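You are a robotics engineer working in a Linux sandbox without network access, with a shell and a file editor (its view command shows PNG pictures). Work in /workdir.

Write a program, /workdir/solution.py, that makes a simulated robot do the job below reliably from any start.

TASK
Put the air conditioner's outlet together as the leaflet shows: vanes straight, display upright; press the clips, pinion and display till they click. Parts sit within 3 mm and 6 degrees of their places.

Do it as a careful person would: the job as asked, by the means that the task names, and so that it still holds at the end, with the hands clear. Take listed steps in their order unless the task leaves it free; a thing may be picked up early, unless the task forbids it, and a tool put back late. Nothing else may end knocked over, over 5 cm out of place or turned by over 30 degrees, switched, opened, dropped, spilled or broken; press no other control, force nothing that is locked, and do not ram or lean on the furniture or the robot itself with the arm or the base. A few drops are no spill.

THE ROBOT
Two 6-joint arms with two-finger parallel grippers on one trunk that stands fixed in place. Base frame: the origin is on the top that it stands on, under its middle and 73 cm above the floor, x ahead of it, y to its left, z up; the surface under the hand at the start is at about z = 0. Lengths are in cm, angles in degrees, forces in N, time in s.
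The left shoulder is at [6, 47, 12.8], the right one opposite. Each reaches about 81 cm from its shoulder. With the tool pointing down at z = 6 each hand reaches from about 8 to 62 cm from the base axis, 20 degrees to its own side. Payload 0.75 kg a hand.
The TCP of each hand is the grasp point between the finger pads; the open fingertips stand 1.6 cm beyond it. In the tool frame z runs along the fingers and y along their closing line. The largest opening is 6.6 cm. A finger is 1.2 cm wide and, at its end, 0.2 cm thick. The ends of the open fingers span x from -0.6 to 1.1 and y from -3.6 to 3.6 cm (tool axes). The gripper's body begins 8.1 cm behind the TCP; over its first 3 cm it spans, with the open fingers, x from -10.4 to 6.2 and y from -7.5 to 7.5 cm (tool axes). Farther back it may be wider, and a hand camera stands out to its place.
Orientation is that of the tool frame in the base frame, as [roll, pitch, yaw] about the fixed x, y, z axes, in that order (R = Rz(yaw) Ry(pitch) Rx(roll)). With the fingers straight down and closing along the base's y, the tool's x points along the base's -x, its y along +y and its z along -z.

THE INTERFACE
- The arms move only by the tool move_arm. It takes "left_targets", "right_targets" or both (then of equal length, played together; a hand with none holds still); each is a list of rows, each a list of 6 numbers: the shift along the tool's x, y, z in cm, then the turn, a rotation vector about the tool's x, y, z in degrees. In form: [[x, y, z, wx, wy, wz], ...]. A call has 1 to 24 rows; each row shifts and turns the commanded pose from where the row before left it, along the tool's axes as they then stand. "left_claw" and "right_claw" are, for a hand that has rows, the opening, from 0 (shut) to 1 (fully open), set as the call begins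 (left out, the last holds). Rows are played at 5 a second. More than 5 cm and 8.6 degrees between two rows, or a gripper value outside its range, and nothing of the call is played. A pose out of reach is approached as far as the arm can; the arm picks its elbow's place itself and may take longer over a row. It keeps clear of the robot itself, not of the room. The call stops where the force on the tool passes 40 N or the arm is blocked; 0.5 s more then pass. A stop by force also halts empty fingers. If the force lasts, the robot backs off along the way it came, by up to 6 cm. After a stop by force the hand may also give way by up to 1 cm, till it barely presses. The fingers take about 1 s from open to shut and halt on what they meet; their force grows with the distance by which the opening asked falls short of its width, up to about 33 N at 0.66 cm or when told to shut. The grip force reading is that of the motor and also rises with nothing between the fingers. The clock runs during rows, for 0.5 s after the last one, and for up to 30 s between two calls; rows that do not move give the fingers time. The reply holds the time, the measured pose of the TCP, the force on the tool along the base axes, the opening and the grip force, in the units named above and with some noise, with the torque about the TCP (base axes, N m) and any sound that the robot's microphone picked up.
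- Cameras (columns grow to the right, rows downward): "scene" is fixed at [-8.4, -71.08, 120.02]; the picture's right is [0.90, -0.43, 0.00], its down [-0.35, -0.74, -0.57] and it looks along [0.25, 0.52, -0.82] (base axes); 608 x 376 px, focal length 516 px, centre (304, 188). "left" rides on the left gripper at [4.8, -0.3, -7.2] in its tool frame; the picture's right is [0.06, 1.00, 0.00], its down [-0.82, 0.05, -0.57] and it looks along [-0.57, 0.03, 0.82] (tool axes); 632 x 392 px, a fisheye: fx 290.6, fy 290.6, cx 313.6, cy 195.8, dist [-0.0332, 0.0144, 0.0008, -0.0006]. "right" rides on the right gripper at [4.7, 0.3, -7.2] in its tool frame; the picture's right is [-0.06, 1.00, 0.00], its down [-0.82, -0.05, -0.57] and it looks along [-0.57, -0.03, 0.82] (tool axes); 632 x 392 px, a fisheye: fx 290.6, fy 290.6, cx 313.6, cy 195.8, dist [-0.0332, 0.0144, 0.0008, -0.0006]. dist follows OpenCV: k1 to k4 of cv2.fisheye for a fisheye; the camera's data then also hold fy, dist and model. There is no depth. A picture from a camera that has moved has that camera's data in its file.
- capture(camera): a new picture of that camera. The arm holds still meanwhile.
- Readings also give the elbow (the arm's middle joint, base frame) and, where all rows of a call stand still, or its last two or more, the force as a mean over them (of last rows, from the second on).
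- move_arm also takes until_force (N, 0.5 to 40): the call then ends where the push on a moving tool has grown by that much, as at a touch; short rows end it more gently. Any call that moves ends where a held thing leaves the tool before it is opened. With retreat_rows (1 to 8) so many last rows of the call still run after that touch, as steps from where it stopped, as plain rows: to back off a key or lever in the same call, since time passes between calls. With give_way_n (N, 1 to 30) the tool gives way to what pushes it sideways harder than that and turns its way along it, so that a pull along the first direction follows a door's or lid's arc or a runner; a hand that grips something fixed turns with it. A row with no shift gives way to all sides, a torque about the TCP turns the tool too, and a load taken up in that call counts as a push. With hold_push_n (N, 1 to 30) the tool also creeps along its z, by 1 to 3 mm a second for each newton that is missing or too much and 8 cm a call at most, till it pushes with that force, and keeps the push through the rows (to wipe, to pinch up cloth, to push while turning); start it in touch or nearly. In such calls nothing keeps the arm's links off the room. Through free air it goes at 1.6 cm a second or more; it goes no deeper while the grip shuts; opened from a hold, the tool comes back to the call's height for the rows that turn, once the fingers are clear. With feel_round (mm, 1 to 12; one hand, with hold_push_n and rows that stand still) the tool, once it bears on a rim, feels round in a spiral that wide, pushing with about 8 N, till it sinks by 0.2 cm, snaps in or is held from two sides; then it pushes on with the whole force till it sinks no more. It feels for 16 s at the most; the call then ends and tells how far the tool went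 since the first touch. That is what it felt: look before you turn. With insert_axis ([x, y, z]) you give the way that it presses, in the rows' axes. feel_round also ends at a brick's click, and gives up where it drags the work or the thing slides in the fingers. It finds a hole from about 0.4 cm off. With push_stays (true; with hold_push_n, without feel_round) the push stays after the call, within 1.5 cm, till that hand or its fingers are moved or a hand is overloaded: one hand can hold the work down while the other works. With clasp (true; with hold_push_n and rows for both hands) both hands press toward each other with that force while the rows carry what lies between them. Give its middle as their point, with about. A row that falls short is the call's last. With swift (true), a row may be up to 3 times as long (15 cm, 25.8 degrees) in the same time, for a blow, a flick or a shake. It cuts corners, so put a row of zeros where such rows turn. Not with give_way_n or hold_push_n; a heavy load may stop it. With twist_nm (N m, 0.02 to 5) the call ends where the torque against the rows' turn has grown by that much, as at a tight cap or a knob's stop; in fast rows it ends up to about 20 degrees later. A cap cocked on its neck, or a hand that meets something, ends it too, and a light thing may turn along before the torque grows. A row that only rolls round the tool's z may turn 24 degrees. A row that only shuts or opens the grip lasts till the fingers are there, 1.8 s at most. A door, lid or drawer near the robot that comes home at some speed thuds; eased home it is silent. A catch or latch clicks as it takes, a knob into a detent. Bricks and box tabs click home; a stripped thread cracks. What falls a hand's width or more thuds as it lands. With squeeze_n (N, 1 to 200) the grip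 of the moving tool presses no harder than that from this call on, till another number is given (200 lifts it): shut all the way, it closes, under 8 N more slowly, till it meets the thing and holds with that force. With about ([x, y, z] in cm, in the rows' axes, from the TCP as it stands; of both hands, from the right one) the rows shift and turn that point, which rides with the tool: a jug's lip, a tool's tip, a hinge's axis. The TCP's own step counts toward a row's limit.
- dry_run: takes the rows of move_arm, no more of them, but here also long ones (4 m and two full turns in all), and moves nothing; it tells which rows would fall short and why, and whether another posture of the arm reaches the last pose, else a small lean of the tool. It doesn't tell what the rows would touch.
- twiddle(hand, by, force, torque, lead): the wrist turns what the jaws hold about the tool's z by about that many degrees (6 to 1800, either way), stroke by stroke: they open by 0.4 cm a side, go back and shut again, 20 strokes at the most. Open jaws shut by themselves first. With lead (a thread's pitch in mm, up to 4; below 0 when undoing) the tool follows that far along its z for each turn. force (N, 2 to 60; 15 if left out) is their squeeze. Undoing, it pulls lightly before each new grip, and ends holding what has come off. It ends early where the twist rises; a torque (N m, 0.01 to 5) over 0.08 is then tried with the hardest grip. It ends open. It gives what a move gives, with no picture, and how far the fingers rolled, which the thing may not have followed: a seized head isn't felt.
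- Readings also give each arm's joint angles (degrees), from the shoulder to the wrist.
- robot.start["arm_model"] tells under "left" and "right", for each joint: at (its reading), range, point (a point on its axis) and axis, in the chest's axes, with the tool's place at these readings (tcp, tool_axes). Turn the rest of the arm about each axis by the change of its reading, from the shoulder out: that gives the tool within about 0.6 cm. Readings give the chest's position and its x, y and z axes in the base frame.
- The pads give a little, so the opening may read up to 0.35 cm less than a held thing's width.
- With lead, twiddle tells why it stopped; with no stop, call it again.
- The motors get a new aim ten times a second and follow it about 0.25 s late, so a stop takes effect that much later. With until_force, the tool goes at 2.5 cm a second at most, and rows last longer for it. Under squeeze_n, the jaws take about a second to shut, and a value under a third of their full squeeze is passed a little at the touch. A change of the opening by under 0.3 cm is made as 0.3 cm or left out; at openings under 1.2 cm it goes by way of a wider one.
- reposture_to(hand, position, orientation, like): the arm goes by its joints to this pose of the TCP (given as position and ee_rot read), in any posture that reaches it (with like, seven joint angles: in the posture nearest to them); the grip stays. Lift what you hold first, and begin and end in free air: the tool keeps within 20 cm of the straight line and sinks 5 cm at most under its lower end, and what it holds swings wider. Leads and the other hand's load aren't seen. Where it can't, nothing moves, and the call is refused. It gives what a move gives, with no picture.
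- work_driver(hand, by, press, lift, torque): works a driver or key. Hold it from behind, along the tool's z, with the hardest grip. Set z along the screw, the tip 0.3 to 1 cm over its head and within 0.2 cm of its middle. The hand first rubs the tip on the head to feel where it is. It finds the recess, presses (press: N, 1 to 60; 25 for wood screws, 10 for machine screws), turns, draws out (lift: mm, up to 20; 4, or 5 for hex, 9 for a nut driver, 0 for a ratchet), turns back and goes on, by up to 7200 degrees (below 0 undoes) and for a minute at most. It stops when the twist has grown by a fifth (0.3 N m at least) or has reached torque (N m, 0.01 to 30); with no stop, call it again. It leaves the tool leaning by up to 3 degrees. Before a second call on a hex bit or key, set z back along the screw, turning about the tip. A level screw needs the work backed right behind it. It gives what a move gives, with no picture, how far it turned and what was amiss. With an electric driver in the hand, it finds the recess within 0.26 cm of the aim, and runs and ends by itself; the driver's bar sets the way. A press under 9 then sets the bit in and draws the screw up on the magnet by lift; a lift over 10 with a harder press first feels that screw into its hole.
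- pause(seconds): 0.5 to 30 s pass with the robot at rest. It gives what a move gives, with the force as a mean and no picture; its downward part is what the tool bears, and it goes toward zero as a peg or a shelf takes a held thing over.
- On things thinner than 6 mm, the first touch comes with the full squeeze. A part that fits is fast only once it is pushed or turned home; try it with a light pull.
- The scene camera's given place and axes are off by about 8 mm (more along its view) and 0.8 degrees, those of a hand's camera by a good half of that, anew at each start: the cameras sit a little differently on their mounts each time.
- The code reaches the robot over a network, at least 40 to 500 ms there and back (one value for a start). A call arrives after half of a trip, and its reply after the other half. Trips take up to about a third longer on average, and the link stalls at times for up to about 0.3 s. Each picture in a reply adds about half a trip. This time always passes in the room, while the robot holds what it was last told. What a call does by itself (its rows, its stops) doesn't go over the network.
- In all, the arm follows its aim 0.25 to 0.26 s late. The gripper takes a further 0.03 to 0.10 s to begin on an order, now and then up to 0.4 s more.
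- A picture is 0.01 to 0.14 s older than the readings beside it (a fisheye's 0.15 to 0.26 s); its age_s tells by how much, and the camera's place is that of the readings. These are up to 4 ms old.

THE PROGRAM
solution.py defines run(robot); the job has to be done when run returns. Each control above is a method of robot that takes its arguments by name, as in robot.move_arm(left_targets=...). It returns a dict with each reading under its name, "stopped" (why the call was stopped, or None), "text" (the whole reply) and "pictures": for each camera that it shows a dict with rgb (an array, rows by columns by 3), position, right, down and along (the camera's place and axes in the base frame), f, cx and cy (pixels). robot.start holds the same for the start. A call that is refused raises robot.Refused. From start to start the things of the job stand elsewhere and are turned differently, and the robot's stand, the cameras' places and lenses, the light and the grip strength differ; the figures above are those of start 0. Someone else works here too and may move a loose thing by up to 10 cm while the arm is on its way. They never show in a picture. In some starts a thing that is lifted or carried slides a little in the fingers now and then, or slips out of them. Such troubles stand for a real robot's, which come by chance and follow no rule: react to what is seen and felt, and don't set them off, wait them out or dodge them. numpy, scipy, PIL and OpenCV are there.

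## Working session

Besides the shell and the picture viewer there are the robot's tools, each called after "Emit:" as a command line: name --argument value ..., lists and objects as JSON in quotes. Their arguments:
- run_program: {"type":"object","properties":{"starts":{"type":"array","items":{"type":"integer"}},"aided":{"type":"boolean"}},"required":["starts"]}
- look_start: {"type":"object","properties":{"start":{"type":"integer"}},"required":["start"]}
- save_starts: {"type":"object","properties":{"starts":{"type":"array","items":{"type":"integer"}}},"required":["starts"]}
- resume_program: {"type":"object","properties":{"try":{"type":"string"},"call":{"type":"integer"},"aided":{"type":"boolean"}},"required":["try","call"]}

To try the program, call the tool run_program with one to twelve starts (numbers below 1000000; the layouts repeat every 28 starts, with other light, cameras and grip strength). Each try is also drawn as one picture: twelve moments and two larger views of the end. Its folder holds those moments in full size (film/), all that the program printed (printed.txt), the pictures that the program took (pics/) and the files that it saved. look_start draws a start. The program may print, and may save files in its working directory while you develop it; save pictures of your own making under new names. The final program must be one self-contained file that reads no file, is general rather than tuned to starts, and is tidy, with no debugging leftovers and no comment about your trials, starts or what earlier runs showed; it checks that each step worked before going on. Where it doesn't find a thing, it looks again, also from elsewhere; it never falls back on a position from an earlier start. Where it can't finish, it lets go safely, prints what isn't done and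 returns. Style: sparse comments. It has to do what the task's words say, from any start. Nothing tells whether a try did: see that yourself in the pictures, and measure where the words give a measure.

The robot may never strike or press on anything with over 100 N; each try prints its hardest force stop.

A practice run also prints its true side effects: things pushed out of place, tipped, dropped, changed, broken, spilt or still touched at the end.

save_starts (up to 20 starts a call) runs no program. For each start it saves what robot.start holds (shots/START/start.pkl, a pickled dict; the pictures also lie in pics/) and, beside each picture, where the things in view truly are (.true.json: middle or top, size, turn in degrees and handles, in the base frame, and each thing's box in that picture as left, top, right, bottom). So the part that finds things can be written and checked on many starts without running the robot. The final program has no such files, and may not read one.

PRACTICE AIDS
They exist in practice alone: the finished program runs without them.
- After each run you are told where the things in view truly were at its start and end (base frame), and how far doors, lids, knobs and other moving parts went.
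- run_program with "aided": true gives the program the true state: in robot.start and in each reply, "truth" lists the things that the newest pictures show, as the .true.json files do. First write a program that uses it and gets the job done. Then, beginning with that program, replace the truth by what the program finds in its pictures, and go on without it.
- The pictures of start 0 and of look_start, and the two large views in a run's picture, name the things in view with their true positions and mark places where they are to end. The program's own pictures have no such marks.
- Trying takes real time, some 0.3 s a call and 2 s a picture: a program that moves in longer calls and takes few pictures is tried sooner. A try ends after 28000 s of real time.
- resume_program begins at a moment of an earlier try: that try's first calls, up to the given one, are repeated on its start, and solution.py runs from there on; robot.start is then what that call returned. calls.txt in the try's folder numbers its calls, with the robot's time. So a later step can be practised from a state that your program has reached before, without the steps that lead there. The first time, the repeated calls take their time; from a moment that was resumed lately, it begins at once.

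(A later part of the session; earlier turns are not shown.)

Emit:
run_program --starts '[138,118,119,120,121,122,123,124,125,126]'

```text
start 138: the program ran to its end; ended at 4074 s after 2602 calls; force stops 0; side effects: none; picture: runs/032_start138/film.png
truly, at the start (base frame, cm): air vane middle [22.0, 38.2, 3.5], turned -119.0 degrees; air vane middle [19.9, 34.5, 3.5], turned -119.0 degrees; air vane middle [17.9, 30.8, 3.5], turned -119.0 degrees; air vane middle [15.9, 27.1, 3.5], turned -119.0 degrees; air vane middle [29.7, 34.0, 3.5], turned -119.0 degrees; air vane middle [27.7, 30.3, 3.5], turned -119.0 degrees; air vane middle [25.7, 26.6, 3.5], turned -119.0 degrees; air vane middle [23.7, 22.9, 3.5], turned -119.0 degrees; link bar middle [36.9, -37.9, 0.8], turned -47.0 degrees; link bar middle [47.6, -35.9, 1.2], turned -14.0 degrees; louvre flap middle [40.1, -3.3, 1.6], turned -92.0 degrees; swing motor middle [26.6, -27.0, 1.5], turned 174.0 degrees; bearing clip middle [17.2, -28.7, 0.6], turned 48.0 degrees; bearing clip middle [45.0, -27.5, 0.6], turned 176.0 degrees; drive pinion middle [7.1, -30.3, 0.9], turned -145.0 degrees; display module middle [21.6, -46.8, 1.1], turned 110.0 degrees
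truly, at the end (base frame, cm): air vane middle [29.8, -4.9, 3.5], turned -109.0 degrees; air vane middle [29.8, -7.8, 3.5], turned -81.0 degrees; air vane middle [12.7, -10.9, 1.9], turned 68.0 degrees; air vane middle [29.8, 0.0, 3.5], turned -90.0 degrees; air vane middle [29.7, -11.0, 3.5], turned -68.0 degrees; air vane middle [29.8, 3.5, 3.5], turned -90.0 degrees; air vane middle [29.8, 7.0, 3.5], turned -90.0 degrees; air vane middle [29.8, 10.5, 3.5], turned -89.0 degrees; link bar middle [5.6, -8.6, 0.6], turned 18.0 degrees; link bar middle [31.7, 5.2, 5.2], turned 90.0 degrees; louvre flap middle [22.6, -2.4, 3.2], turned -90.0 degrees; swing motor middle [13.5, -9.1, 1.5], turned 88.0 degrees; bearing clip middle [24.0, 12.8, 3.6], turned 90.0 degrees; bearing clip middle [24.0, -17.4, 3.6], turned 90.0 degrees; display module middle [21.6, -46.8, 1.1], turned 110.0 degrees; link bar rest middle [32.2, -37.0, 0.6], turned -105.0 degrees
DROP vane [28.6 -7.8  5.6] t1120
the vane has slipped out
the right arm has no free way
DROP motor [ 29.7 -20.4   9.5] t2323
the motor has slipped out
the motor would not go in
the motor would not go in
the motor would not go in
the motor would not go in
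the motor would not go in
Stopped: a motor was not found
Not done: motor, pinion, display
MB 280 cpu 410 calls 2296 pics 284 clock 4074

start 118: the program ran to its end; ended at 2290 s after 1510 calls; force stops 0; side effects: none; picture: runs/032_start118/film.png
truly, at the start (base frame, cm): air vane middle [29.6, 39.9, 3.5], turned -112.0 degrees; air vane middle [28.0, 36.0, 3.5], turned -112.0 degrees; air vane middle [26.5, 32.1, 3.5], turned -112.0 degrees; air vane middle [24.9, 28.2, 3.5], turned -112.0 degrees; air vane middle [37.8, 36.6, 3.5], turned -112.0 degrees; air vane middle [36.2, 32.7, 3.5], turned -112.0 degrees; air vane middle [34.6, 28.8, 3.5], turned -112.0 degrees; air vane middle [33.0, 24.9, 3.5], turned -112.0 degrees; link bar middle [10.0, -28.2, 1.2], turned -21.0 degrees; link bar middle [34.8, -45.0, 1.2], turned -11.0 degrees; louvre flap middle [37.8, 1.8, 1.6], turned -100.0 degrees; swing motor middle [29.0, -29.2, 1.5], turned -162.0 degrees; bearing clip middle [54.1, -24.8, 0.6], turned 63.0 degrees; bearing clip middle [35.5, -30.8, 0.6], turned -20.0 degrees; drive pinion middle [41.3, -27.6, 0.9], turned -109.0 degrees; display module middle [36.0, -20.8, 1.1], turned -120.0 degrees
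truly, at the end (base frame, cm): air vane middle [24.8, 0.5, 3.5], turned -90.0 degrees; air vane middle [24.8, -6.5, 3.5], turned -90.0 degrees; air vane middle [24.8, 5.0, 3.5], turned -90.0 degrees; air vane middle [24.8, 15.5, 3.5], turned -90.0 degrees; air vane middle [24.8, -3.0, 3.5], turned -90.0 degrees; air vane middle [24.8, -10.0, 3.5], turned -90.0 degrees; air vane middle [24.8, 8.5, 3.5], turned -89.0 degrees; air vane middle [24.8, 12.0, 3.5], turned -89.0 degrees; link bar middle [26.6, 10.3, 5.2], turned 90.0 degrees; link bar middle [26.6, -4.8, 5.2], turned 90.0 degrees; louvre flap middle [17.6, 2.8, 3.2], turned -90.0 degrees; swing motor middle [24.4, -15.3, 2.3], turned -90.0 degrees; bearing clip middle [19.0, -12.4, 3.6], turned 90.0 degrees; bearing clip middle [19.0, 17.8, 3.6], turned -90.0 degrees; drive pinion middle [21.8, -22.1, 0.9], turned 158.0 degrees; display module middle [36.0, -20.8, 1.1], turned -120.0 degrees
DROP vane [37.2 37.6  7.9] t990
the vane has slipped out
the right arm would meet the robot
DROP pinion [ 25.4 -15.1   6.2] t1979
the pinion has slipped out
Stopped: the pinion could not be put in
Not done: pinion, display
MB 279 cpu 453 calls 1317 pics 183 clock 2290

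start 119: the program ran to its end; ended at 2638 s after 1877 calls; force stops 0; side effects: none; picture: runs/032_start119/film.png
truly, at the start (base frame, cm): air vane middle [19.6, 38.2, 3.5], turned -70.0 degrees; air vane middle [21.0, 34.3, 3.5], turned -70.0 degrees; air vane middle [22.4, 30.3, 3.5], turned -70.0 degrees; air vane middle [23.9, 26.4, 3.5], turned -70.0 degrees; air vane middle [27.8, 41.2, 3.5], turned -70.0 degrees; air vane middle [29.3, 37.3, 3.5], turned -70.0 degrees; air vane middle [30.7, 33.3, 3.5], turned -70.0 degrees; air vane middle [32.1, 29.4, 3.5], turned -70.0 degrees; link bar middle [51.4, -29.1, 1.2], turned -166.0 degrees; link bar middle [26.5, 5.3, 2.0], turned -84.0 degrees; louvre flap middle [40.4, 3.5, 1.6], turned -89.0 degrees; swing motor middle [57.3, -37.5, 1.5], turned 149.0 degrees; bearing clip middle [18.6, -45.9, 0.6], turned 72.0 degrees; bearing clip middle [39.7, -22.7, 0.6], turned 79.0 degrees; drive pinion middle [10.0, -34.2, 0.9], turned 65.0 degrees; display module middle [40.3, -37.9, 1.1], turned 9.0 degrees
truly, at the end (base frame, cm): air vane middle [29.8, -8.0, 3.5], turned -92.0 degrees; air vane middle [29.8, -15.0, 3.5], turned -91.0 degrees; air vane middle [29.8, 3.5, 3.5], turned -90.0 degrees; air vane middle [29.8, 10.5, 3.5], turned -90.0 degrees; air vane middle [29.8, -4.5, 3.5], turned -92.0 degrees; air vane middle [29.8, -11.5, 3.5], turned -91.0 degrees; air vane middle [29.8, 0.0, 3.5], turned -90.0 degrees; air vane middle [29.8, 7.0, 3.5], turned -90.0 degrees; link bar middle [31.7, -9.7, 5.2], turned -90.0 degrees; link bar middle [31.6, 5.2, 5.2], turned 90.0 degrees; louvre flap middle [22.6, -2.4, 3.2], turned -90.0 degrees; swing motor middle [29.4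, -20.4, 2.3], turned -90.0 degrees; bearing clip middle [24.0, -17.4, 3.6], turned -90.0 degrees; bearing clip middle [24.0, 12.8, 3.6], turned -90.0 degrees; drive pinion middle [29.8, -20.4, 3.7], turned 58.0 degrees; display module middle [29.0, 15.8, 2.0], turned -90.0 degrees
DROP link bar [13.2  9.   6.9] t455
the link bar has slipped out
DROP vane [31.  28.9  6.4] t650
the vane has slipped out
DROP motor [ 41.9 -25.1   5.5] t2320
the motor has slipped out
The outlet is put together.
MB 280 cpu 264 calls 1657 pics 201 clock 2638

start 120: the program ran to its end; ended at 3018 s after 1741 calls; force stops 0; side effects: none; picture: runs/032_start120/film.png
truly, at the start (base frame, cm): air vane middle [19.6, 39.2, 3.5], turned -113.0 degrees; air vane middle [17.9, 35.3, 3.5], turned -113.0 degrees; air vane middle [16.3, 31.4, 3.5], turned -113.0 degrees; air vane middle [14.7, 27.6, 3.5], turned -113.0 degrees; air vane middle [27.7, 35.7, 3.5], turned -113.0 degrees; air vane middle [26.0, 31.9, 3.5], turned -113.0 degrees; air vane middle [24.4, 28.0, 3.5], turned -113.0 degrees; air vane middle [22.8, 24.1, 3.5], turned -113.0 degrees; link bar middle [40.4, -23.3, 1.2], turned 14.0 degrees; link bar middle [30.5, -32.1, 1.9], turned -42.0 degrees; louvre flap middle [43.0, 2.2, 1.6], turned -83.0 degrees; swing motor middle [55.8, -33.7, 1.5], turned 71.0 degrees; bearing clip middle [14.9, -35.6, 0.6], turned -15.0 degrees; bearing clip middle [11.1, -3.2, 0.6], turned -169.0 degrees; drive pinion middle [9.0, -17.6, 0.9], turned 129.0 degrees; display module middle [23.3, -45.1, 1.1], turned 166.0 degrees
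truly, at the end (base frame, cm): air vane middle [29.8, -4.5, 3.5], turned -90.0 degrees; air vane middle [29.8, -8.0, 3.5], turned -90.0 degrees; air vane middle [29.8, -15.0, 3.5], turned -90.0 degrees; air vane middle [29.8, 3.5, 3.5], turned -89.0 degrees; air vane middle [29.8, -11.5, 3.5], turned -90.0 degrees; air vane middle [29.8, 0.0, 3.5], turned -88.0 degrees; air vane middle [29.8, 7.0, 3.5], turned -90.0 degrees; air vane middle [29.8, 10.5, 3.5], turned -91.0 degrees; link bar middle [31.6, -9.8, 5.2], turned 90.0 degrees; link bar middle [31.7, 5.3, 5.2], turned 90.0 degrees; louvre flap middle [22.6, -2.2, 3.2], turned -90.0 degrees; swing motor middle [29.4, -20.3, 2.3], turned -90.0 degrees; bearing clip middle [24.0, -17.4, 3.6], turned 90.0 degrees; bearing clip middle [24.0, 12.8, 3.6], turned 90.0 degrees; drive pinion middle [29.8, -20.3, 3.7], turned 94.0 degrees; display module middle [24.7, -42.5, 1.6], turned 50.0 degrees
DROP clip [14.5 10.3 10.1] t1880
the clip has slipped out
DROP pinion [  9.4 -17.8   9.4] t2502
the pinion has slipped out
DROP display [ 25.2 -41.1   9.6] t2651
the display has slipped out
Stopped: the display could not be put in
Not done: display
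MB 274 cpu 461 calls 1527 pics 203 clock 3018

start 121: the program ran to its end; ended at 3265 s after 1955 calls; force stops 0; side effects: none; picture: runs/032_start121/film.png
truly, at the start (base frame, cm): air vane middle [19.2, 39.5, 3.5], turned -89.0 degrees; air vane middle [19.3, 35.3, 3.5], turned -89.0 degrees; air vane middle [19.4, 31.1, 3.5], turned -89.0 degrees; air vane middle [19.5, 26.9, 3.5], turned -89.0 degrees; air vane middle [28.0, 39.7, 3.5], turned -89.0 degrees; air vane middle [28.1, 35.5, 3.5], turned -89.0 degrees; air vane middle [28.2, 31.3, 3.5], turned -89.0 degrees; air vane middle [28.3, 27.1, 3.5], turned -89.0 degrees; link bar middle [15.4, -20.7, 1.6], turned -179.0 degrees; link bar middle [24.9, -4.9, 2.0], turned -76.0 degrees; louvre flap middle [42.1, -0.4, 1.6], turned -92.0 degrees; swing motor middle [54.3, -34.5, 1.5], turned -136.0 degrees; bearing clip middle [12.4, -16.5, 0.6], turned 39.0 degrees; bearing clip middle [19.5, -28.0, 0.6], turned -41.0 degrees; drive pinion middle [40.1, -21.3, 0.9], turned 117.0 degrees; display module middle [39.1, -29.2, 1.1], turned -118.0 degrees
truly, at the end (base frame, cm): air vane middle [29.8, -4.5, 3.5], turned -90.0 degrees; air vane middle [29.8, -11.5, 3.5], turned -89.0 degrees; air vane middle [29.8, 0.0, 3.5], turned -90.0 degrees; air vane middle [29.8, 7.0, 3.5], turned -90.0 degrees; air vane middle [29.8, -8.0, 3.5], turned -90.0 degrees; air vane middle [29.8, -15.0, 3.5], turned -90.0 degrees; air vane middle [29.8, 3.5, 3.5], turned -90.0 degrees; air vane middle [29.8, 10.5, 3.5], turned -90.0 degrees; link bar middle [31.7, 5.4, 5.2], turned 90.0 degrees; link bar middle [31.6, -9.7, 5.2], turned -90.0 degrees; louvre flap middle [22.7,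 -2.2, 3.2], turned -90.0 degrees; swing motor middle [29.4, -20.3, 2.3], turned -88.0 degrees; bearing clip middle [24.0, 12.8, 3.6], turned -90.0 degrees; bearing clip middle [24.0, -17.4, 3.6], turned 90.0 degrees; drive pinion middle [29.8, -20.3, 3.7], turned 147.0 degrees; display module middle [14.1, 17.7, 2.8], turned -91.0 degrees
DROP vane [28.9  4.2  8. ] t671
the vane has slipped out
the left arm would meet the robot
the left arm would meet the robot
the right arm would meet the robot
DROP clip [10.9 -2.1  6.5] t2202
the clip has slipped out
DROP display [18.  -3.1  9.6] t2816
the display has slipped out
the left arm has no free way
Stopped: the display could not be put in
Not done: display
MB 278 cpu 478 calls 1721 pics 217 clock 3265

start 122: the program ran to its end; ended at 2577 s after 1580 calls; force stops 0; side effects: none; picture: runs/032_start122/film.png
truly, at the start (base frame, cm): air vane middle [14.5, 33.7, 3.5], turned -117.0 degrees; air vane middle [12.6, 29.9, 3.5], turned -117.0 degrees; air vane middle [10.7, 26.2, 3.5], turned -117.0 degrees; air vane middle [8.9, 22.4, 3.5], turned -117.0 degrees; air vane middle [22.4, 29.7, 3.5], turned -117.0 degrees; air vane middle [20.5, 26.0, 3.5], turned -117.0 degrees; air vane middle [18.6, 22.2, 3.5], turned -117.0 degrees; air vane middle [16.7, 18.5, 3.5], turned -117.0 degrees; link bar middle [24.0, -27.9, 0.6], turned 61.0 degrees; link bar middle [19.7, -43.1, 1.2], turned 134.0 degrees; louvre flap middle [40.5, 6.6, 1.6], turned -89.0 degrees; swing motor middle [34.5, -54.1, 1.5], turned 138.0 degrees; bearing clip middle [20.7, -33.6, 0.6], turned -32.0 degrees; bearing clip middle [12.0, -29.1, 0.6], turned 158.0 degrees; drive pinion middle [15.5, -6.8, 0.9],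 turned -11.0 degrees; display module middle [45.3, -27.7, 1.1], turned -49.0 degrees
truly, at the end (base frame, cm): air vane middle [29.8, -4.5, 3.5], turned -90.0 degrees; air vane middle [29.8, -8.0, 3.5], turned -89.0 degrees; air vane middle [29.8, -15.0, 3.5], turned -90.0 degrees; air vane middle [29.8, 0.0, 3.5], turned -90.0 degrees; air vane middle [29.8, -11.5, 3.5], turned -90.0 degrees; air vane middle [29.8, 3.5, 3.5], turned -91.0 degrees; air vane middle [29.8, 7.0, 3.5], turned -91.0 degrees; air vane middle [29.8, 10.5, 3.5], turned -91.0 degrees; link bar middle [31.7, 5.3, 5.2], turned -90.0 degrees; link bar middle [31.6, -9.7, 5.2], turned 90.0 degrees; louvre flap middle [22.6, -2.4, 3.2], turned -90.0 degrees; swing motor middle [34.5, -54.1, 1.5], turned 138.0 degrees; bearing clip middle [20.7, -33.6, 0.6], turned -40.0 degrees; bearing clip middle [18.8, 3.1, 0.8], turned 31.0 degrees; drive pinion middle [15.5, -6.8, 0.9], turned -11.0 degrees; display module middle [45.3, -27.7, 1.1], turned -49.0 degrees
DROP vane [28.4 -8.5  5.4] t1074
the vane has slipped out
DROP link bar [10.  11.3  4.2] t1766
the link bar has slipped out
DROP clip [10.6 10.8  8.1] t2188
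the clip has slipped out
Stopped: the left clip could not be put in
Not done: left clip, right clip, motor, pinion, display
MB 283 cpu 507 calls 1378 pics 188 clock 2577

start 123: the program ran to its end; ended at 3257 s after 1829 calls; force stops 0; side effects: none; picture: runs/032_start123/film.png
truly, at the start (base frame, cm): air vane middle [12.3, 31.8, 3.5], turned -63.0 degrees; air vane middle [14.1, 28.1, 3.5], turned -63.0 degrees; air vane middle [16.0, 24.3, 3.5], turned -63.0 degrees; air vane middle [17.9, 20.5, 3.5], turned -63.0 degrees; air vane middle [20.1, 35.7, 3.5], turned -63.0 degrees; air vane middle [22.0, 32.0, 3.5], turned -63.0 degrees; air vane middle [23.9, 28.2, 3.5], turned -63.0 degrees; air vane middle [25.8, 24.5, 3.5], turned -63.0 degrees; link bar middle [22.4, -40.7, 2.4], turned -76.0 degrees; link bar middle [51.8, -36.3, 1.2], turned 156.0 degrees; louvre flap middle [40.2, 1.4, 1.6], turned -97.0 degrees; swing motor middle [45.6, -45.6, 1.5], turned 5.0 degrees; bearing clip middle [28.8, -49.7, 0.6], turned -91.0 degrees; bearing clip middle [19.1, -7.6, 0.6], turned 31.0 degrees; drive pinion middle [40.9, -26.0, 0.9], turned 36.0 degrees; display module middle [5.6, -15.3, 1.1], turned -56.0 degrees
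truly, at the end (base frame, cm): air vane middle [29.8, -8.0, 3.5], turned -90.0 degrees; air vane middle [29.8, -15.0, 3.5], turned -90.0 degrees; air vane middle [29.8, 3.5, 3.5], turned -89.0 degrees; air vane middle [29.8, 7.0, 3.5], turned -90.0 degrees; air vane middle [29.8, -4.5, 3.5], turned -90.0 degrees; air vane middle [29.8, -11.5, 3.5], turned -90.0 degrees; air vane middle [29.8, 0.0, 3.5], turned -90.0 degrees; air vane middle [29.8, 10.5, 3.5], turned -90.0 degrees; link bar middle [31.7, 5.2, 5.2], turned 90.0 degrees; link bar middle [31.7, -9.9, 5.2], turned -90.0 degrees; louvre flap middle [22.6, -2.3, 3.2], turned -90.0 degrees; swing motor middle [29.4, -20.3, 2.3], turned -88.0 degrees; bearing clip middle [24.0, -17.4, 3.6], turned 90.0 degrees; bearing clip middle [24.0, 12.8, 3.6], turned 90.0 degrees; drive pinion middle [29.8, -20.3, 3.7], turned 64.0 degrees; display module middle [29.0, 15.8, 1.9], turned -90.0 degrees
DROP link bar [ 21.9 -40.9   9.1] t1640
the link bar has slipped out
DROP clip [20.5  1.9 11.8] t2394
the clip has slipped out
DROP motor [ 38.4 -29.9   5.5] t2847
the motor has slipped out
The outlet is put together.
MB 281 cpu 272 calls 1609 pics 200 clock 3257

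start 124: the program ran to its end; ended at 5047 s after 2883 calls; force stops 0; side effects: none; picture: runs/032_start124/film.png
truly, at the start (base frame, cm): air vane middle [32.5, 41.8, 3.5], turned -114.0 degrees; air vane middle [30.7, 38.0, 3.5], turned -114.0 degrees; air vane middle [29.0, 34.1, 3.5], turned -114.0 degrees; air vane middle [27.3, 30.3, 3.5], turned -114.0 degrees; air vane middle [40.5, 38.1, 3.5], turned -114.0 degrees; air vane middle [38.8, 34.3, 3.5], turned -114.0 degrees; air vane middle [37.0, 30.5, 3.5], turned -114.0 degrees; air vane middle [35.3, 26.7, 3.5], turned -114.0 degrees; link bar middle [6.0, -32.2, 1.2], turned -5.0 degrees; link bar middle [51.3, -41.5, 1.2], turned 99.0 degrees; louvre flap middle [42.1, 0.6, 1.6], turned -87.0 degrees; swing motor middle [9.3, -5.0, 1.5], turned -151.0 degrees; bearing clip middle [52.6, -17.2, 0.6], turned 50.0 degrees; bearing clip middle [31.2, -26.5, 0.6], turned 86.0 degrees; drive pinion middle [56.7, -24.3, 0.9], turned 131.0 degrees; display module middle [32.5, -44.4, 1.1], turned -40.0 degrees
truly, at the end (base frame, cm): air vane middle [29.8, -4.5, 3.5], turned -89.0 degrees; air vane middle [29.8, -11.5, 3.5], turned -90.0 degrees; air vane middle [29.8, 0.0, 3.5], turned -90.0 degrees; air vane middle [29.8, 6.9, 3.5], turned -91.0 degrees; air vane middle [29.8, -8.0, 3.5], turned -90.0 degrees; air vane middle [29.8, -15.0, 3.5], turned -90.0 degrees; air vane middle [29.8, 3.5, 3.5], turned -90.0 degrees; air vane middle [29.8, 10.5, 3.5], turned -91.0 degrees; link bar middle [31.7, 5.3, 5.2], turned -90.0 degrees; link bar middle [31.6, -9.8, 5.2], turned -90.0 degrees; louvre flap middle [22.6, -2.4, 3.2], turned -90.0 degrees; swing motor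 middle [29.4, -20.3, 2.3], turned -90.0 degrees; bearing clip middle [24.0, -17.4, 3.6], turned 90.0 degrees; bearing clip middle [24.0, 12.8, 3.6], turned -90.0 degrees; drive pinion middle [29.6, -29.6, 0.9], turned 113.0 degrees; display module middle [32.5, -44.4, 1.1], turned -40.0 degrees
DROP link bar [  8.6 -27.7  13.3] t1501
the link bar has slipped out
the fingers missed the link bar
the right arm would meet the robot
the fingers could not get round the link bar
the left arm has no free way
DROP motor [ 9.6 -5.6  3.8] t2813
the motor has slipped out
DROP pinion [ 33.6 -21.9   9.3] t2971
the pinion has slipped out
the pinion did not click
the pinion did not click
the pinion has slid in the fingers
the pinion did not click
the pinion would not go in
the pinion would not go in
the pinion would not go in
the pinion would not go in
the pinion would not go in
the pinion would not go in
the pinion would not go in
the pinion would not go in
the pinion would not go in
the pinion would not go in
the pinion would not go in
Stopped: the pinion could not be put in
Not done: pinion, display
MB 364 cpu 403 calls 2616 pics 270 clock 5047

start 125: the program ran to its end; ended at 2565 s after 1360 calls; force stops 0; side effects: none; picture: runs/032_start125/film.png
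truly, at the start (base frame, cm): air vane middle [32.6, 41.6, 3.5], turned -90.0 degrees; air vane middle [32.6, 37.4, 3.5], turned -90.0 degrees; air vane middle [32.7, 33.2, 3.5], turned -90.0 degrees; air vane middle [32.7, 29.0, 3.5], turned -90.0 degrees; air vane middle [41.4, 41.6, 3.5], turned -90.0 degrees; air vane middle [41.4, 37.4, 3.5], turned -90.0 degrees; air vane middle [41.5, 33.2, 3.5], turned -90.0 degrees; air vane middle [41.5, 29.0, 3.5], turned -90.0 degrees; link bar middle [32.0, -45.6, 1.2], turned -20.0 degrees; link bar middle [9.2, -30.8, 1.2], turned -43.0 degrees; louvre flap middle [37.9, 4.2, 1.6], turned -86.0 degrees; swing motor middle [1.2, -8.6, 1.5], turned 14.0 degrees; bearing clip middle [38.8, -15.8, 0.6], turned -102.0 degrees; bearing clip middle [30.5, -8.1, 0.6], turned -79.0 degrees; drive pinion middle [14.4, -22.5, 0.9], turned -110.0 degrees; display module middle [36.4, -22.2, 1.1], turned -4.0 degrees
truly, at the end (base frame, cm): air vane middle [24.8, -3.0, 3.5], turned -91.0 degrees; air vane middle [24.8, -10.0, 3.5], turned -90.0 degrees; air vane middle [24.8, 12.0, 3.5], turned -90.0 degrees; air vane middle [24.8, 15.5, 3.5], turned -90.0 degrees; air vane middle [24.8, 0.5, 3.5], turned -90.0 degrees; air vane middle [24.8, -6.5, 3.5], turned -89.0 degrees; air vane middle [24.8, 5.0, 3.5], turned -89.0 degrees; air vane middle [24.8, 8.5, 3.5], turned -89.0 degrees; link bar middle [26.7, -4.6, 5.2], turned 90.0 degrees; link bar middle [26.7, 10.4, 5.2], turned 90.0 degrees; louvre flap middle [17.6, 2.6, 3.2], turned -90.0 degrees; swing motor middle [1.2, -8.6, 1.5], turned 14.0 degrees; bearing clip middle [38.8, -15.8, 0.6], turned -102.0 degrees; bearing clip middle [21.0, -6.2, 1.6], turned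 33.0 degrees; drive pinion middle [14.4, -22.5, 0.9], turned -110.0 degrees; display module middle [36.4, -22.2, 1.1], turned -4.0 degrees
DROP vane [29.1  3.3  9.6] t1148
the vane has slipped out
DROP clip [23.1 -5.8  9.1] t2154
the clip has slipped out
Stopped: the left clip could not be put in
Not done: left clip, right clip, motor, pinion, display
MB 280 cpu 493 calls 1181 pics 167 clock 2565

start 126: the program ran to its end; ended at 2547 s after 1466 calls; force stops 0; side effects: none; picture: runs/032_start126/film.png
truly, at the start (base frame, cm): air vane middle [31.8, 37.6, 3.5], turned -85.0 degrees; air vane middle [32.2, 33.4, 3.5], turned -85.0 degrees; air vane middle [32.5, 29.3, 3.5], turned -85.0 degrees; air vane middle [32.9, 25.1, 3.5], turned -85.0 degrees; air vane middle [40.6, 38.4, 3.5], turned -85.0 degrees; air vane middle [40.9, 34.2, 3.5], turned -85.0 degrees; air vane middle [41.3, 30.0, 3.5], turned -85.0 degrees; air vane middle [41.7, 25.9, 3.5], turned -85.0 degrees; link bar middle [52.9, -34.3, 1.2], turned -99.0 degrees; link bar middle [27.5, 2.3, 2.0], turned -90.0 degrees; louvre flap middle [39.8, 0.4, 1.6], turned -88.0 degrees; swing motor middle [41.7, -23.6, 1.5], turned -29.0 degrees; bearing clip middle [23.8, -46.1, 0.6], turned -148.0 degrees; bearing clip middle [36.9, -35.7, 0.6], turned 51.0 degrees; drive pinion middle [11.3, -24.2, 0.9], turned -40.0 degrees; display module middle [17.2, -14.7, 1.1], turned 167.0 degrees
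truly, at the end (base frame, cm): air vane middle [29.8, -8.0, 3.5], turned -90.0 degrees; air vane middle [29.8, -15.1, 3.5], turned -94.0 degrees; air vane middle [29.8, 7.0, 3.5], turned -90.0 degrees; air vane middle [29.8, 10.5, 3.5], turned -90.0 degrees; air vane middle [29.8, -4.5, 3.5], turned -90.0 degrees; air vane middle [29.8, -11.5, 3.5], turned -90.0 degrees; air vane middle [29.8, 0.0, 3.5], turned -91.0 degrees; air vane middle [29.8, 3.5, 3.5], turned -90.0 degrees; link bar middle [31.7, -9.8, 5.2], turned 90.0 degrees; link bar middle [31.7, 5.2, 5.2], turned -90.0 degrees; louvre flap middle [24.8, -2.2, 2.2], turned -84.0 degrees; swing motor middle [41.7, -23.6, 1.5], turned -29.0 degrees; bearing clip middle [23.8, -46.1, 0.6], turned -148.0 degrees; bearing clip middle [36.9, -35.7, 0.6], turned 51.0 degrees; drive pinion middle [11.3, -24.2, 0.9], turned -40.0 degrees; display module middle [17.2, -14.7, 1.1], turned 167.0 degrees
DROP flap [27.3 -2.  10. ] t1836
the flap has slipped out
Stopped: the flap could not be put in
Not done: flap, left clip, right clip, motor, pinion, display
MB 232 cpu 318 calls 1245 pics 206 clock 2547
```

```bash
cd /workdir && ls && wc -l src/*.py && ls runs | tail -30
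```

```text
build.py
debug.py
dev.py
ed.py
kin.py
lib0.py
pics
runs
shots
slips.py
solution.py
src
src_v1
src_v2
src_v3
src_v4
src_v5
src_v6
src_v7
start0
tmp
tools_m.py
   264 src/a_geometry.py
   194 src/b_parts.py
   224 src/c_vision.py
   225 src/d_find.py
   301 src/e_arm.py
   228 src/f_bench.py
   148 src/g_scout.py
   127 src/h_plan.py
   211 src/i_hands.py
   136 src/j_job.py
  2058 total
030_start106
030_start107
030_start108
030_start109
030_start110
030_start111
030_start79
030_start82
030_start89
030_start90
031_start112
031_start113
031_start114
031_start115
031_start116
031_start117
031_start135
031_start138
031_start79
031_start82
032_start118
032_start119
032_start120
032_start121
032_start122
032_start123
032_start124
032_start125
032_start126
032_start138
```

```bash
cd /workdir && cat src/j_job.py src/i_hands.py
```

```text
# ---------------------------------------------------------------- the job

class Fitter(Handler):
    def error(self, part, seat):
        """The motion from a seat to where the part is."""
        ends = [self.seat_pose(seat) @ twin for twin in part.kind.twins]
        v = min((gap(end, part.pose, apply(end, part.shape.centre)) for end in ends), key=lambda v: norm(v[3:]))
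        return v * (1, 1, 1, 1, 1, part.kind is not PINIONS)

    def in_place(self, part, seat):
        if part.pose is None:
            return False
        v = self.error(part, seat)
        return norm(v[:2]) < .22 and abs(v[2]) < .35 and norm(v[3:5]) < 4.5 and abs(v[5]) < 4

    def occupant(self, seat):
        return next((p for p in self.parts if p.seat is seat), None)

    def choose(self, seat):
        free = [p for p in self.parts if p.kind is seat.kind and p.seat is None]
        place = self.seat_pose(seat)[:3, 3]
        return min(free, key=lambda p: 1e3 if p.pose is None else norm(p.middle - place) - 20 * p.middle[2] * (p.kind is BARS))

    def advance(self, part, seat, aside=False):
        """Takes the part one step toward its seat. Returns the step if it was carried out."""
        holder = next((arm for arm in self.arms if arm.held), None)
        if part.pose is None:
            self.seek(part)
        elif part.kind is FLAPS and not holder:
            if self.inspect(part) and not part.handled:
                self.flap_rest.pose = flat(part.pose)
        step = self.plan(part, seat, aside)
        if step is None:
            if holder:
                self.stand_by(holder)
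                self.shed(holder)
            elif not self.inspect(part, 30):
                part.lose(part.middle)
            return None
        arm, stage = step.arm, part.pose
        try:
            if not arm.held:
                if not self.pick(part, step):
                    return None
                self.feel_grip(arm)
            stage = step.end
            (self.insert if step.place.guided else self.set_down)(step)
            if not part.clicked:
                self.confirm(arm, part)
            return step
        except Trouble as trouble:
            print(trouble)
            self.mishaps.append((arm, stage @ step.grasp, trouble.blame))
            if arm.held:
                self.take_stock(arm)

    def mount(self, seat):
        part = self.choose(seat)
        for _ in range(20):
            step = self.advance(part, seat)
            if step and step.final:
                if part.clicked if part.kind.clicks else self.in_place(part, seat):
                    part.seat = seat
                    return
                self.mishaps.append((step.arm, step.end @ step.grasp, 1))
            if part.kind is BARS and part.offered and part.pose is not None:
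                self.set_aside(part)
                self.secure([s for s in VANE_SEATS if s.at[1] * seat.at[1] > 0])
            part.offered = False
        raise Trouble('the %s could not be put in' % seat.name)

    def set_aside(self, part):
        seat = next(seat for seat in SEATS if seat.kind is part.kind)
        if not any(self.advance(part, seat, True) for _ in range(8)):
            raise Trouble('a %s could not be moved out of the way' % part.kind.name)

    def review(self, seats):
        """Looks at mounted parts again. Those that are off lose their seats."""
        middle = np.mean([self.seat_pose(seat)[:3, 3] for seat in seats], 0)
        arm = self.nearer(middle)
        self.overlook(arm, middle, 21)
        view = self.look(arm)
        for part in filter(None, map(self.occupant, seats)):
            if not (part.clicked or self.track(arm, view, part, least=.3) and self.in_place(part, part.seat)):
                if not any(self.inspect(part, swerve, .3) and self.in_place(part, part.seat) for swerve in (30, -30)):
                    part.seat = None

    def secure(self, seats):
        """Mounts what is missing of these seats, till a last look finds all in place."""
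        for _ in range(4):
            for seat in seats:
                if not self.occupant(seat):
                    self.mount(seat)
            self.review(seats)
            if all(map(self.occupant, seats)):
                return
        raise Trouble('some parts would not stay in place')

    def prepare(self):
        for arm in self.arms:
            self.calibrate(arm)
        self.settle_frame()
        self.survey()
        for part in self.things():
            if part in self.parts and (abs(apply(inv(self.housing.pose), part.middle)[:2]) < (7, 21)).all():
                self.set_aside(part)

    def assemble(self):
        for group in (SEATS[:4], SEATS[7:3:-1], SEATS[8:9], SEATS[9:10], SEATS[10:11]):
            self.secure(group)
        for seat in SEATS[11:]:
            self.mount(seat)
        for group in (SEATS[8:9], SEATS[9:10]):
            self.secure(group)

    def withdraw(self):
        for arm in self.arms:
            if arm.held:
                self.stand_by(arm)
                self.shed(arm)
            with suppress(Trouble):
                self.park(arm)


def run(robot):
    fitter = Fitter(robot)
    try:
        fitter.prepare()
        fitter.assemble()
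    except Exception as trouble:
        print('Stopped:', trouble)
    fitter.withdraw()
    missing = [seat.name for seat in SEATS if not fitter.occupant(seat)]
    print('Not done: ' + ', '.join(missing) if missing else 'The outlet is put together.')


# ---------------------------------------------------------------- picking up and putting down

class Handler(Planner):
    def room_to_open(self, arm, pose):
        return min(self.room(arm, pose, opening) for opening in {round(w) for w in np.linspace(arm.width, arm.OPEN, 4)})

    def hover(self, arm, T, part):
        """Brings the hand over T, to where the fingers can open without touching anything."""
        self.park(self.arms[arm is self.left])
        for margin in (1, 2.5):
            for rise in np.arange(2, 9, .5):
                above = move(rise * Z) @ T
                for _ in range(3):
                    above = move(max(margin - arm.leeway(above, arm.OPEN), 0) * arm.outward(T)) @ above
                if lowest(hand(above, arm.OPEN)) > part.middle[2] + 1.5 and self.room_to_open(arm, above) > .9:
                    break
            path = self.route(arm, above)
            if path:
                break
        self.follow(arm, path)

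    def open_above(self, arm, least=0.0):
        """Rises by `least`, or as far as it takes to open the fingers without touching anything, and opens them."""
        for rise in least + np.arange(0, 8, .5):
            if self.room_to_open(arm, move(rise * Z) @ arm.pose) > .6:
                break
        if rise:
            arm.rise(rise)
        arm.set_fingers(arm.OPEN)

    def confirm(self, arm, part):
        """Looks for the part under the hand. Says whether it lies as was thought."""
        before, view = part.pose, self.look(arm)
        if part in self.stock() and not self.follow_tray(view) and not part.faint:
            part.faint = True
            self.find_tray(self.tray.pose @ move(TRAY.centre * X))
            return False
        if not self.track(arm, view, part, least=.25 if part.faint else .4):
            part.faint = self.inspect(part, 40) or self.inspect(part, -40)
            if not part.faint:
                part.lose(part.middle)
            return False
        part.pose = min((part.pose @ twin for twin in part.kind.twins), key=lambda T: norm(gap(before, T)[3:]))
        moved = gap(before, part.pose, apply(before, part.shape.centre))
        return norm(moved[:3]) < .8 and norm(moved[3:5]) < 6 and (abs(moved[5]) < 8 or part.kind is PINIONS)

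    def pick(self, part, step):
        """Takes hold of a part and lifts it. Returns False if it turned out to lie otherwise than was thought."""
        arm = step.arm
        self.hover(arm, part.pose @ step.grasp, part)
        if arm.width < arm.OPEN - .3:
            arm.set_fingers(arm.OPEN)
        if not self.confirm(arm, part):
            return False
        goal, others = part.pose @ step.grasp, self.things(part)
        openings = [min(step.width + spare, arm.OPEN) for spare in (1.8, 1.4, 1.0, .8)]
        roomy = [w for w in openings if clearance(hand(goal, w), others) > .35 and arm.leeway(goal, w) > 1]
        arm.set_fingers(max(roomy, default=openings[-1]))
        self.check_descent(arm, goal)
        top = apply(part.pose, part.shape.corners)[:, 2].max()
        clear = move(max(top + .4 - lowest(hand(goal, arm.width)[:1]), .8) * Z) @ goal
        arm.play(arm.line(move(.7 * Z) @ clear, .7))
        arm.steer(clear, step=.35)
        if arm.steer(goal, step=.3, push=4) > .3:
            blame = 20 if arm.barred else 1.5
            arm.rise(3)
            raise Trouble('the fingers could not get round the ' + part.kind.name, blame)
        arm.relax()
        arm.set_fingers(0)
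        part.seat, part.handled, part.faint = None, True, False
        if arm.empty or abs(arm.width + .1 - step.width) > .15 + .2 * step.width:
            arm.set_fingers(max(openings[-2], arm.width + .6))
            arm.rise(3)
            part.misses.append(part.middle)
            if len(part.misses) % 3 == 0:
                part.lose(part.middle)
            raise Trouble('the fingers missed the ' + part.kind.name, 1.5)
        arm.held, arm.grip, arm.support, part.misses = part, inv(arm.pose) @ part.pose, None, []
        arm.grip = move(-apply(arm.grip @ step.grasp, PAD)[1] * Y) @ arm.grip
        lifted = move(2.4 * Z) @ arm.pose
        if part.pose[2, 3] > .5 and part.kind is VANES:
            arm.rise(.3)
            arm.steer(lifted, step=.4)
        else:
            arm.rise(2.4)
        return True

    def match_grip(self, arm):
        """Looks how the part sits in the fingers. Returns how far it had turned, and how well the picture shows it."""
        view, things = self.look(arm), self.things()
        view.covers = hand(arm.pose, arm.width)[:1]
        if arm.empty:
            raise Trouble('the %s has slipped out' % arm.held.kind.name, 0)

        def match(cov, tries, own=0.0):
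            D = fit(view, self.load(arm), apply(arm.pose, PAD), cov, things, tries, (6, 4, 2.5))[0]
            return D, Outline(view, self.load(arm, D @ arm.pose), things).support(things, own)

        if arm.support:
            D, support = match(spread(arm.pose, [.02, .015, .04], [.4, 1, .4]), 0)
        else:
            D, support = match(spread(arm.pose, [.12, .05, .1], [1.5, 3, 1.5]), 2)
        usual = arm.support or .75
        for limit, drop, tilt in ((.87, .3, 8), (.6, .7, 25)):
            if support < limit * usual:
                loose, better = match(spread(flat(arm.pose), [drop / 2, .08, drop], [3, tilt, 3]), 6, .4)
                if better > max(support + .15, .7 * usual):
                    D, support = loose, better
        arm.grip, arm.support = inv(arm.pose) @ D @ arm.pose @ arm.grip, arm.support or support
        return norm(rotvec(D)), support

    def feel_grip(self, arm):
        turned, support = self.match_grip(arm)
        if turned > 9 or support < .33:
            raise Trouble('the %s has slid in the fingers' % arm.held.kind.name, .5)

    def take_stock(self, arm):
        """After a mishap: finds out, over bare table, whether and how the part is still held."""
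        part = arm.held
        with suppress(Trouble):
            if not arm.empty:
                self.stand_by(arm)
                arm.support = None
                if self.match_grip(arm)[1] < .45:
                    return self.shed(arm)
        part.pose = arm.pose @ arm.grip
        if arm.empty:
            arm.held = None
            part.lose(arm.pose[:3, 3])
            self.open_above(arm)

    def let_go(self, arm):
        part = arm.held
        arm.relax()
        part.pose, arm.held = arm.pose @ arm.grip, None
        arm.set_fingers(min(arm.width + 1.1, arm.OPEN))
        top = apply(part.pose, part.shape.corners)[:, 2].max()
        self.open_above(arm, max(top + 2 - lowest(hand(arm.pose, arm.width)[:1]), 2))

    def stand_by(self, arm):
        relief = Relief(self.things(), 1.0)
        for near in (arm.pose[:3, 3], self.rest(arm)[:3, 3] * (1, .6, 0)):
            spot = relief.bare_spot(near, .2)
            with suppress(Trouble):
                return self.travel(arm, move(spot + 7.5 * Z) @ facing(arm.bearing(spot)))

    def shed(self, arm):
        """Lowers what is held till it bears on something, however it sits in the fingers."""
        part = arm.held
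        arm.steer(move((1.2 - arm.pose[2, 3]) * Z) @ arm.pose, step=.3, push=3)
        self.let_go(arm)
        part.lose(arm.pose[:3, 3])

    def set_down(self, step):
        arm, part = step.arm, step.arm.held
        self.travel(arm, move(2.5 * Z) @ step.end @ inv(arm.grip))
        self.check_descent(arm, step.end @ inv(arm.grip))
        self.feel_grip(arm)
        sunk = lowest([Body(part.shape, step.place.pose)]) - lowest([Body(part.shape, step.end)])
        goal = move(sunk * Z) @ step.end @ inv(arm.grip)
        arm.play(arm.line(move(1.2 * Z) @ goal, .5))
        arm.steer(move(.5 * Z) @ goal, step=.35)
        arm.steer(move(-.4 * Z) @ goal, push=2.5)
        self.let_go(arm)
        part.pose = step.place.pose

    def insert(self, step):
        """Lowers the held part onto what guides it. Where it bears on a rim, it is tried a little to the side."""
        arm, part, kind = step.arm, step.arm.held, step.arm.held.kind
        heard, aside = arm.clicks, 0

        def over(height):
            return move(aside + height * Z) @ step.end @ inv(arm.grip)

        def height():
            return -gap(arm.pose, over(0), apply(arm.pose, foot))[2]

        self.travel(arm, over(kind.entry + 2.6))
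        self.check_descent(arm, over(0))
        self.feel_grip(arm)
        arm.play(arm.line(over(kind.entry + 1.4), .5))
        part.offered = step.final
        for attempt in range(3 if kind in (FLAPS, PINIONS) else 6):
            foot, aside = arm.grip[:3, 3], apply(turn(Z, 137.5 * attempt), X) * .075 * attempt ** .5
            arm.steer(over(kind.entry + .8), foot, .3)
            self.feel_grip(arm)
            arm.steer(over(kind.entry + .15), foot, .15)
            arm.steer(over(kind.entry - .45), foot, .15, push=5)
            if kind is PINIONS and height() >= kind.entry - .17:
                arm.feel_round()
            if height() < kind.entry - .17:
                if kind is FLAPS:  # a push would slide it along its bearings
                    arm.steer(over(.07), foot, .15, push=4)
                else:
                    arm.steer(over(-.15), foot, .25, .3, push=4)
                if kind.clicks and step.final:
                    arm.press(30, over(-.35), heard)
                    part.clicked = arm.clicks > heard
                elif height() > .2:
                    arm.steer(over(-.15), foot, .15, .3, push=9)
                if part.clicked if kind.clicks and step.final else height() < .25:
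                    self.let_go(arm)
                    part.pose = step.end if part.clicked else part.pose
                    return
                if height() < .25:
                    arm.rise(kind.entry + 1.6 - height())
                    raise Trouble('the %s did not click' % kind.name, 2)
            arm.rise(kind.entry + 1.6 - height())
        raise Trouble('the %s would not go in' % kind.name, 10 if kind is FLAPS else 4)
```

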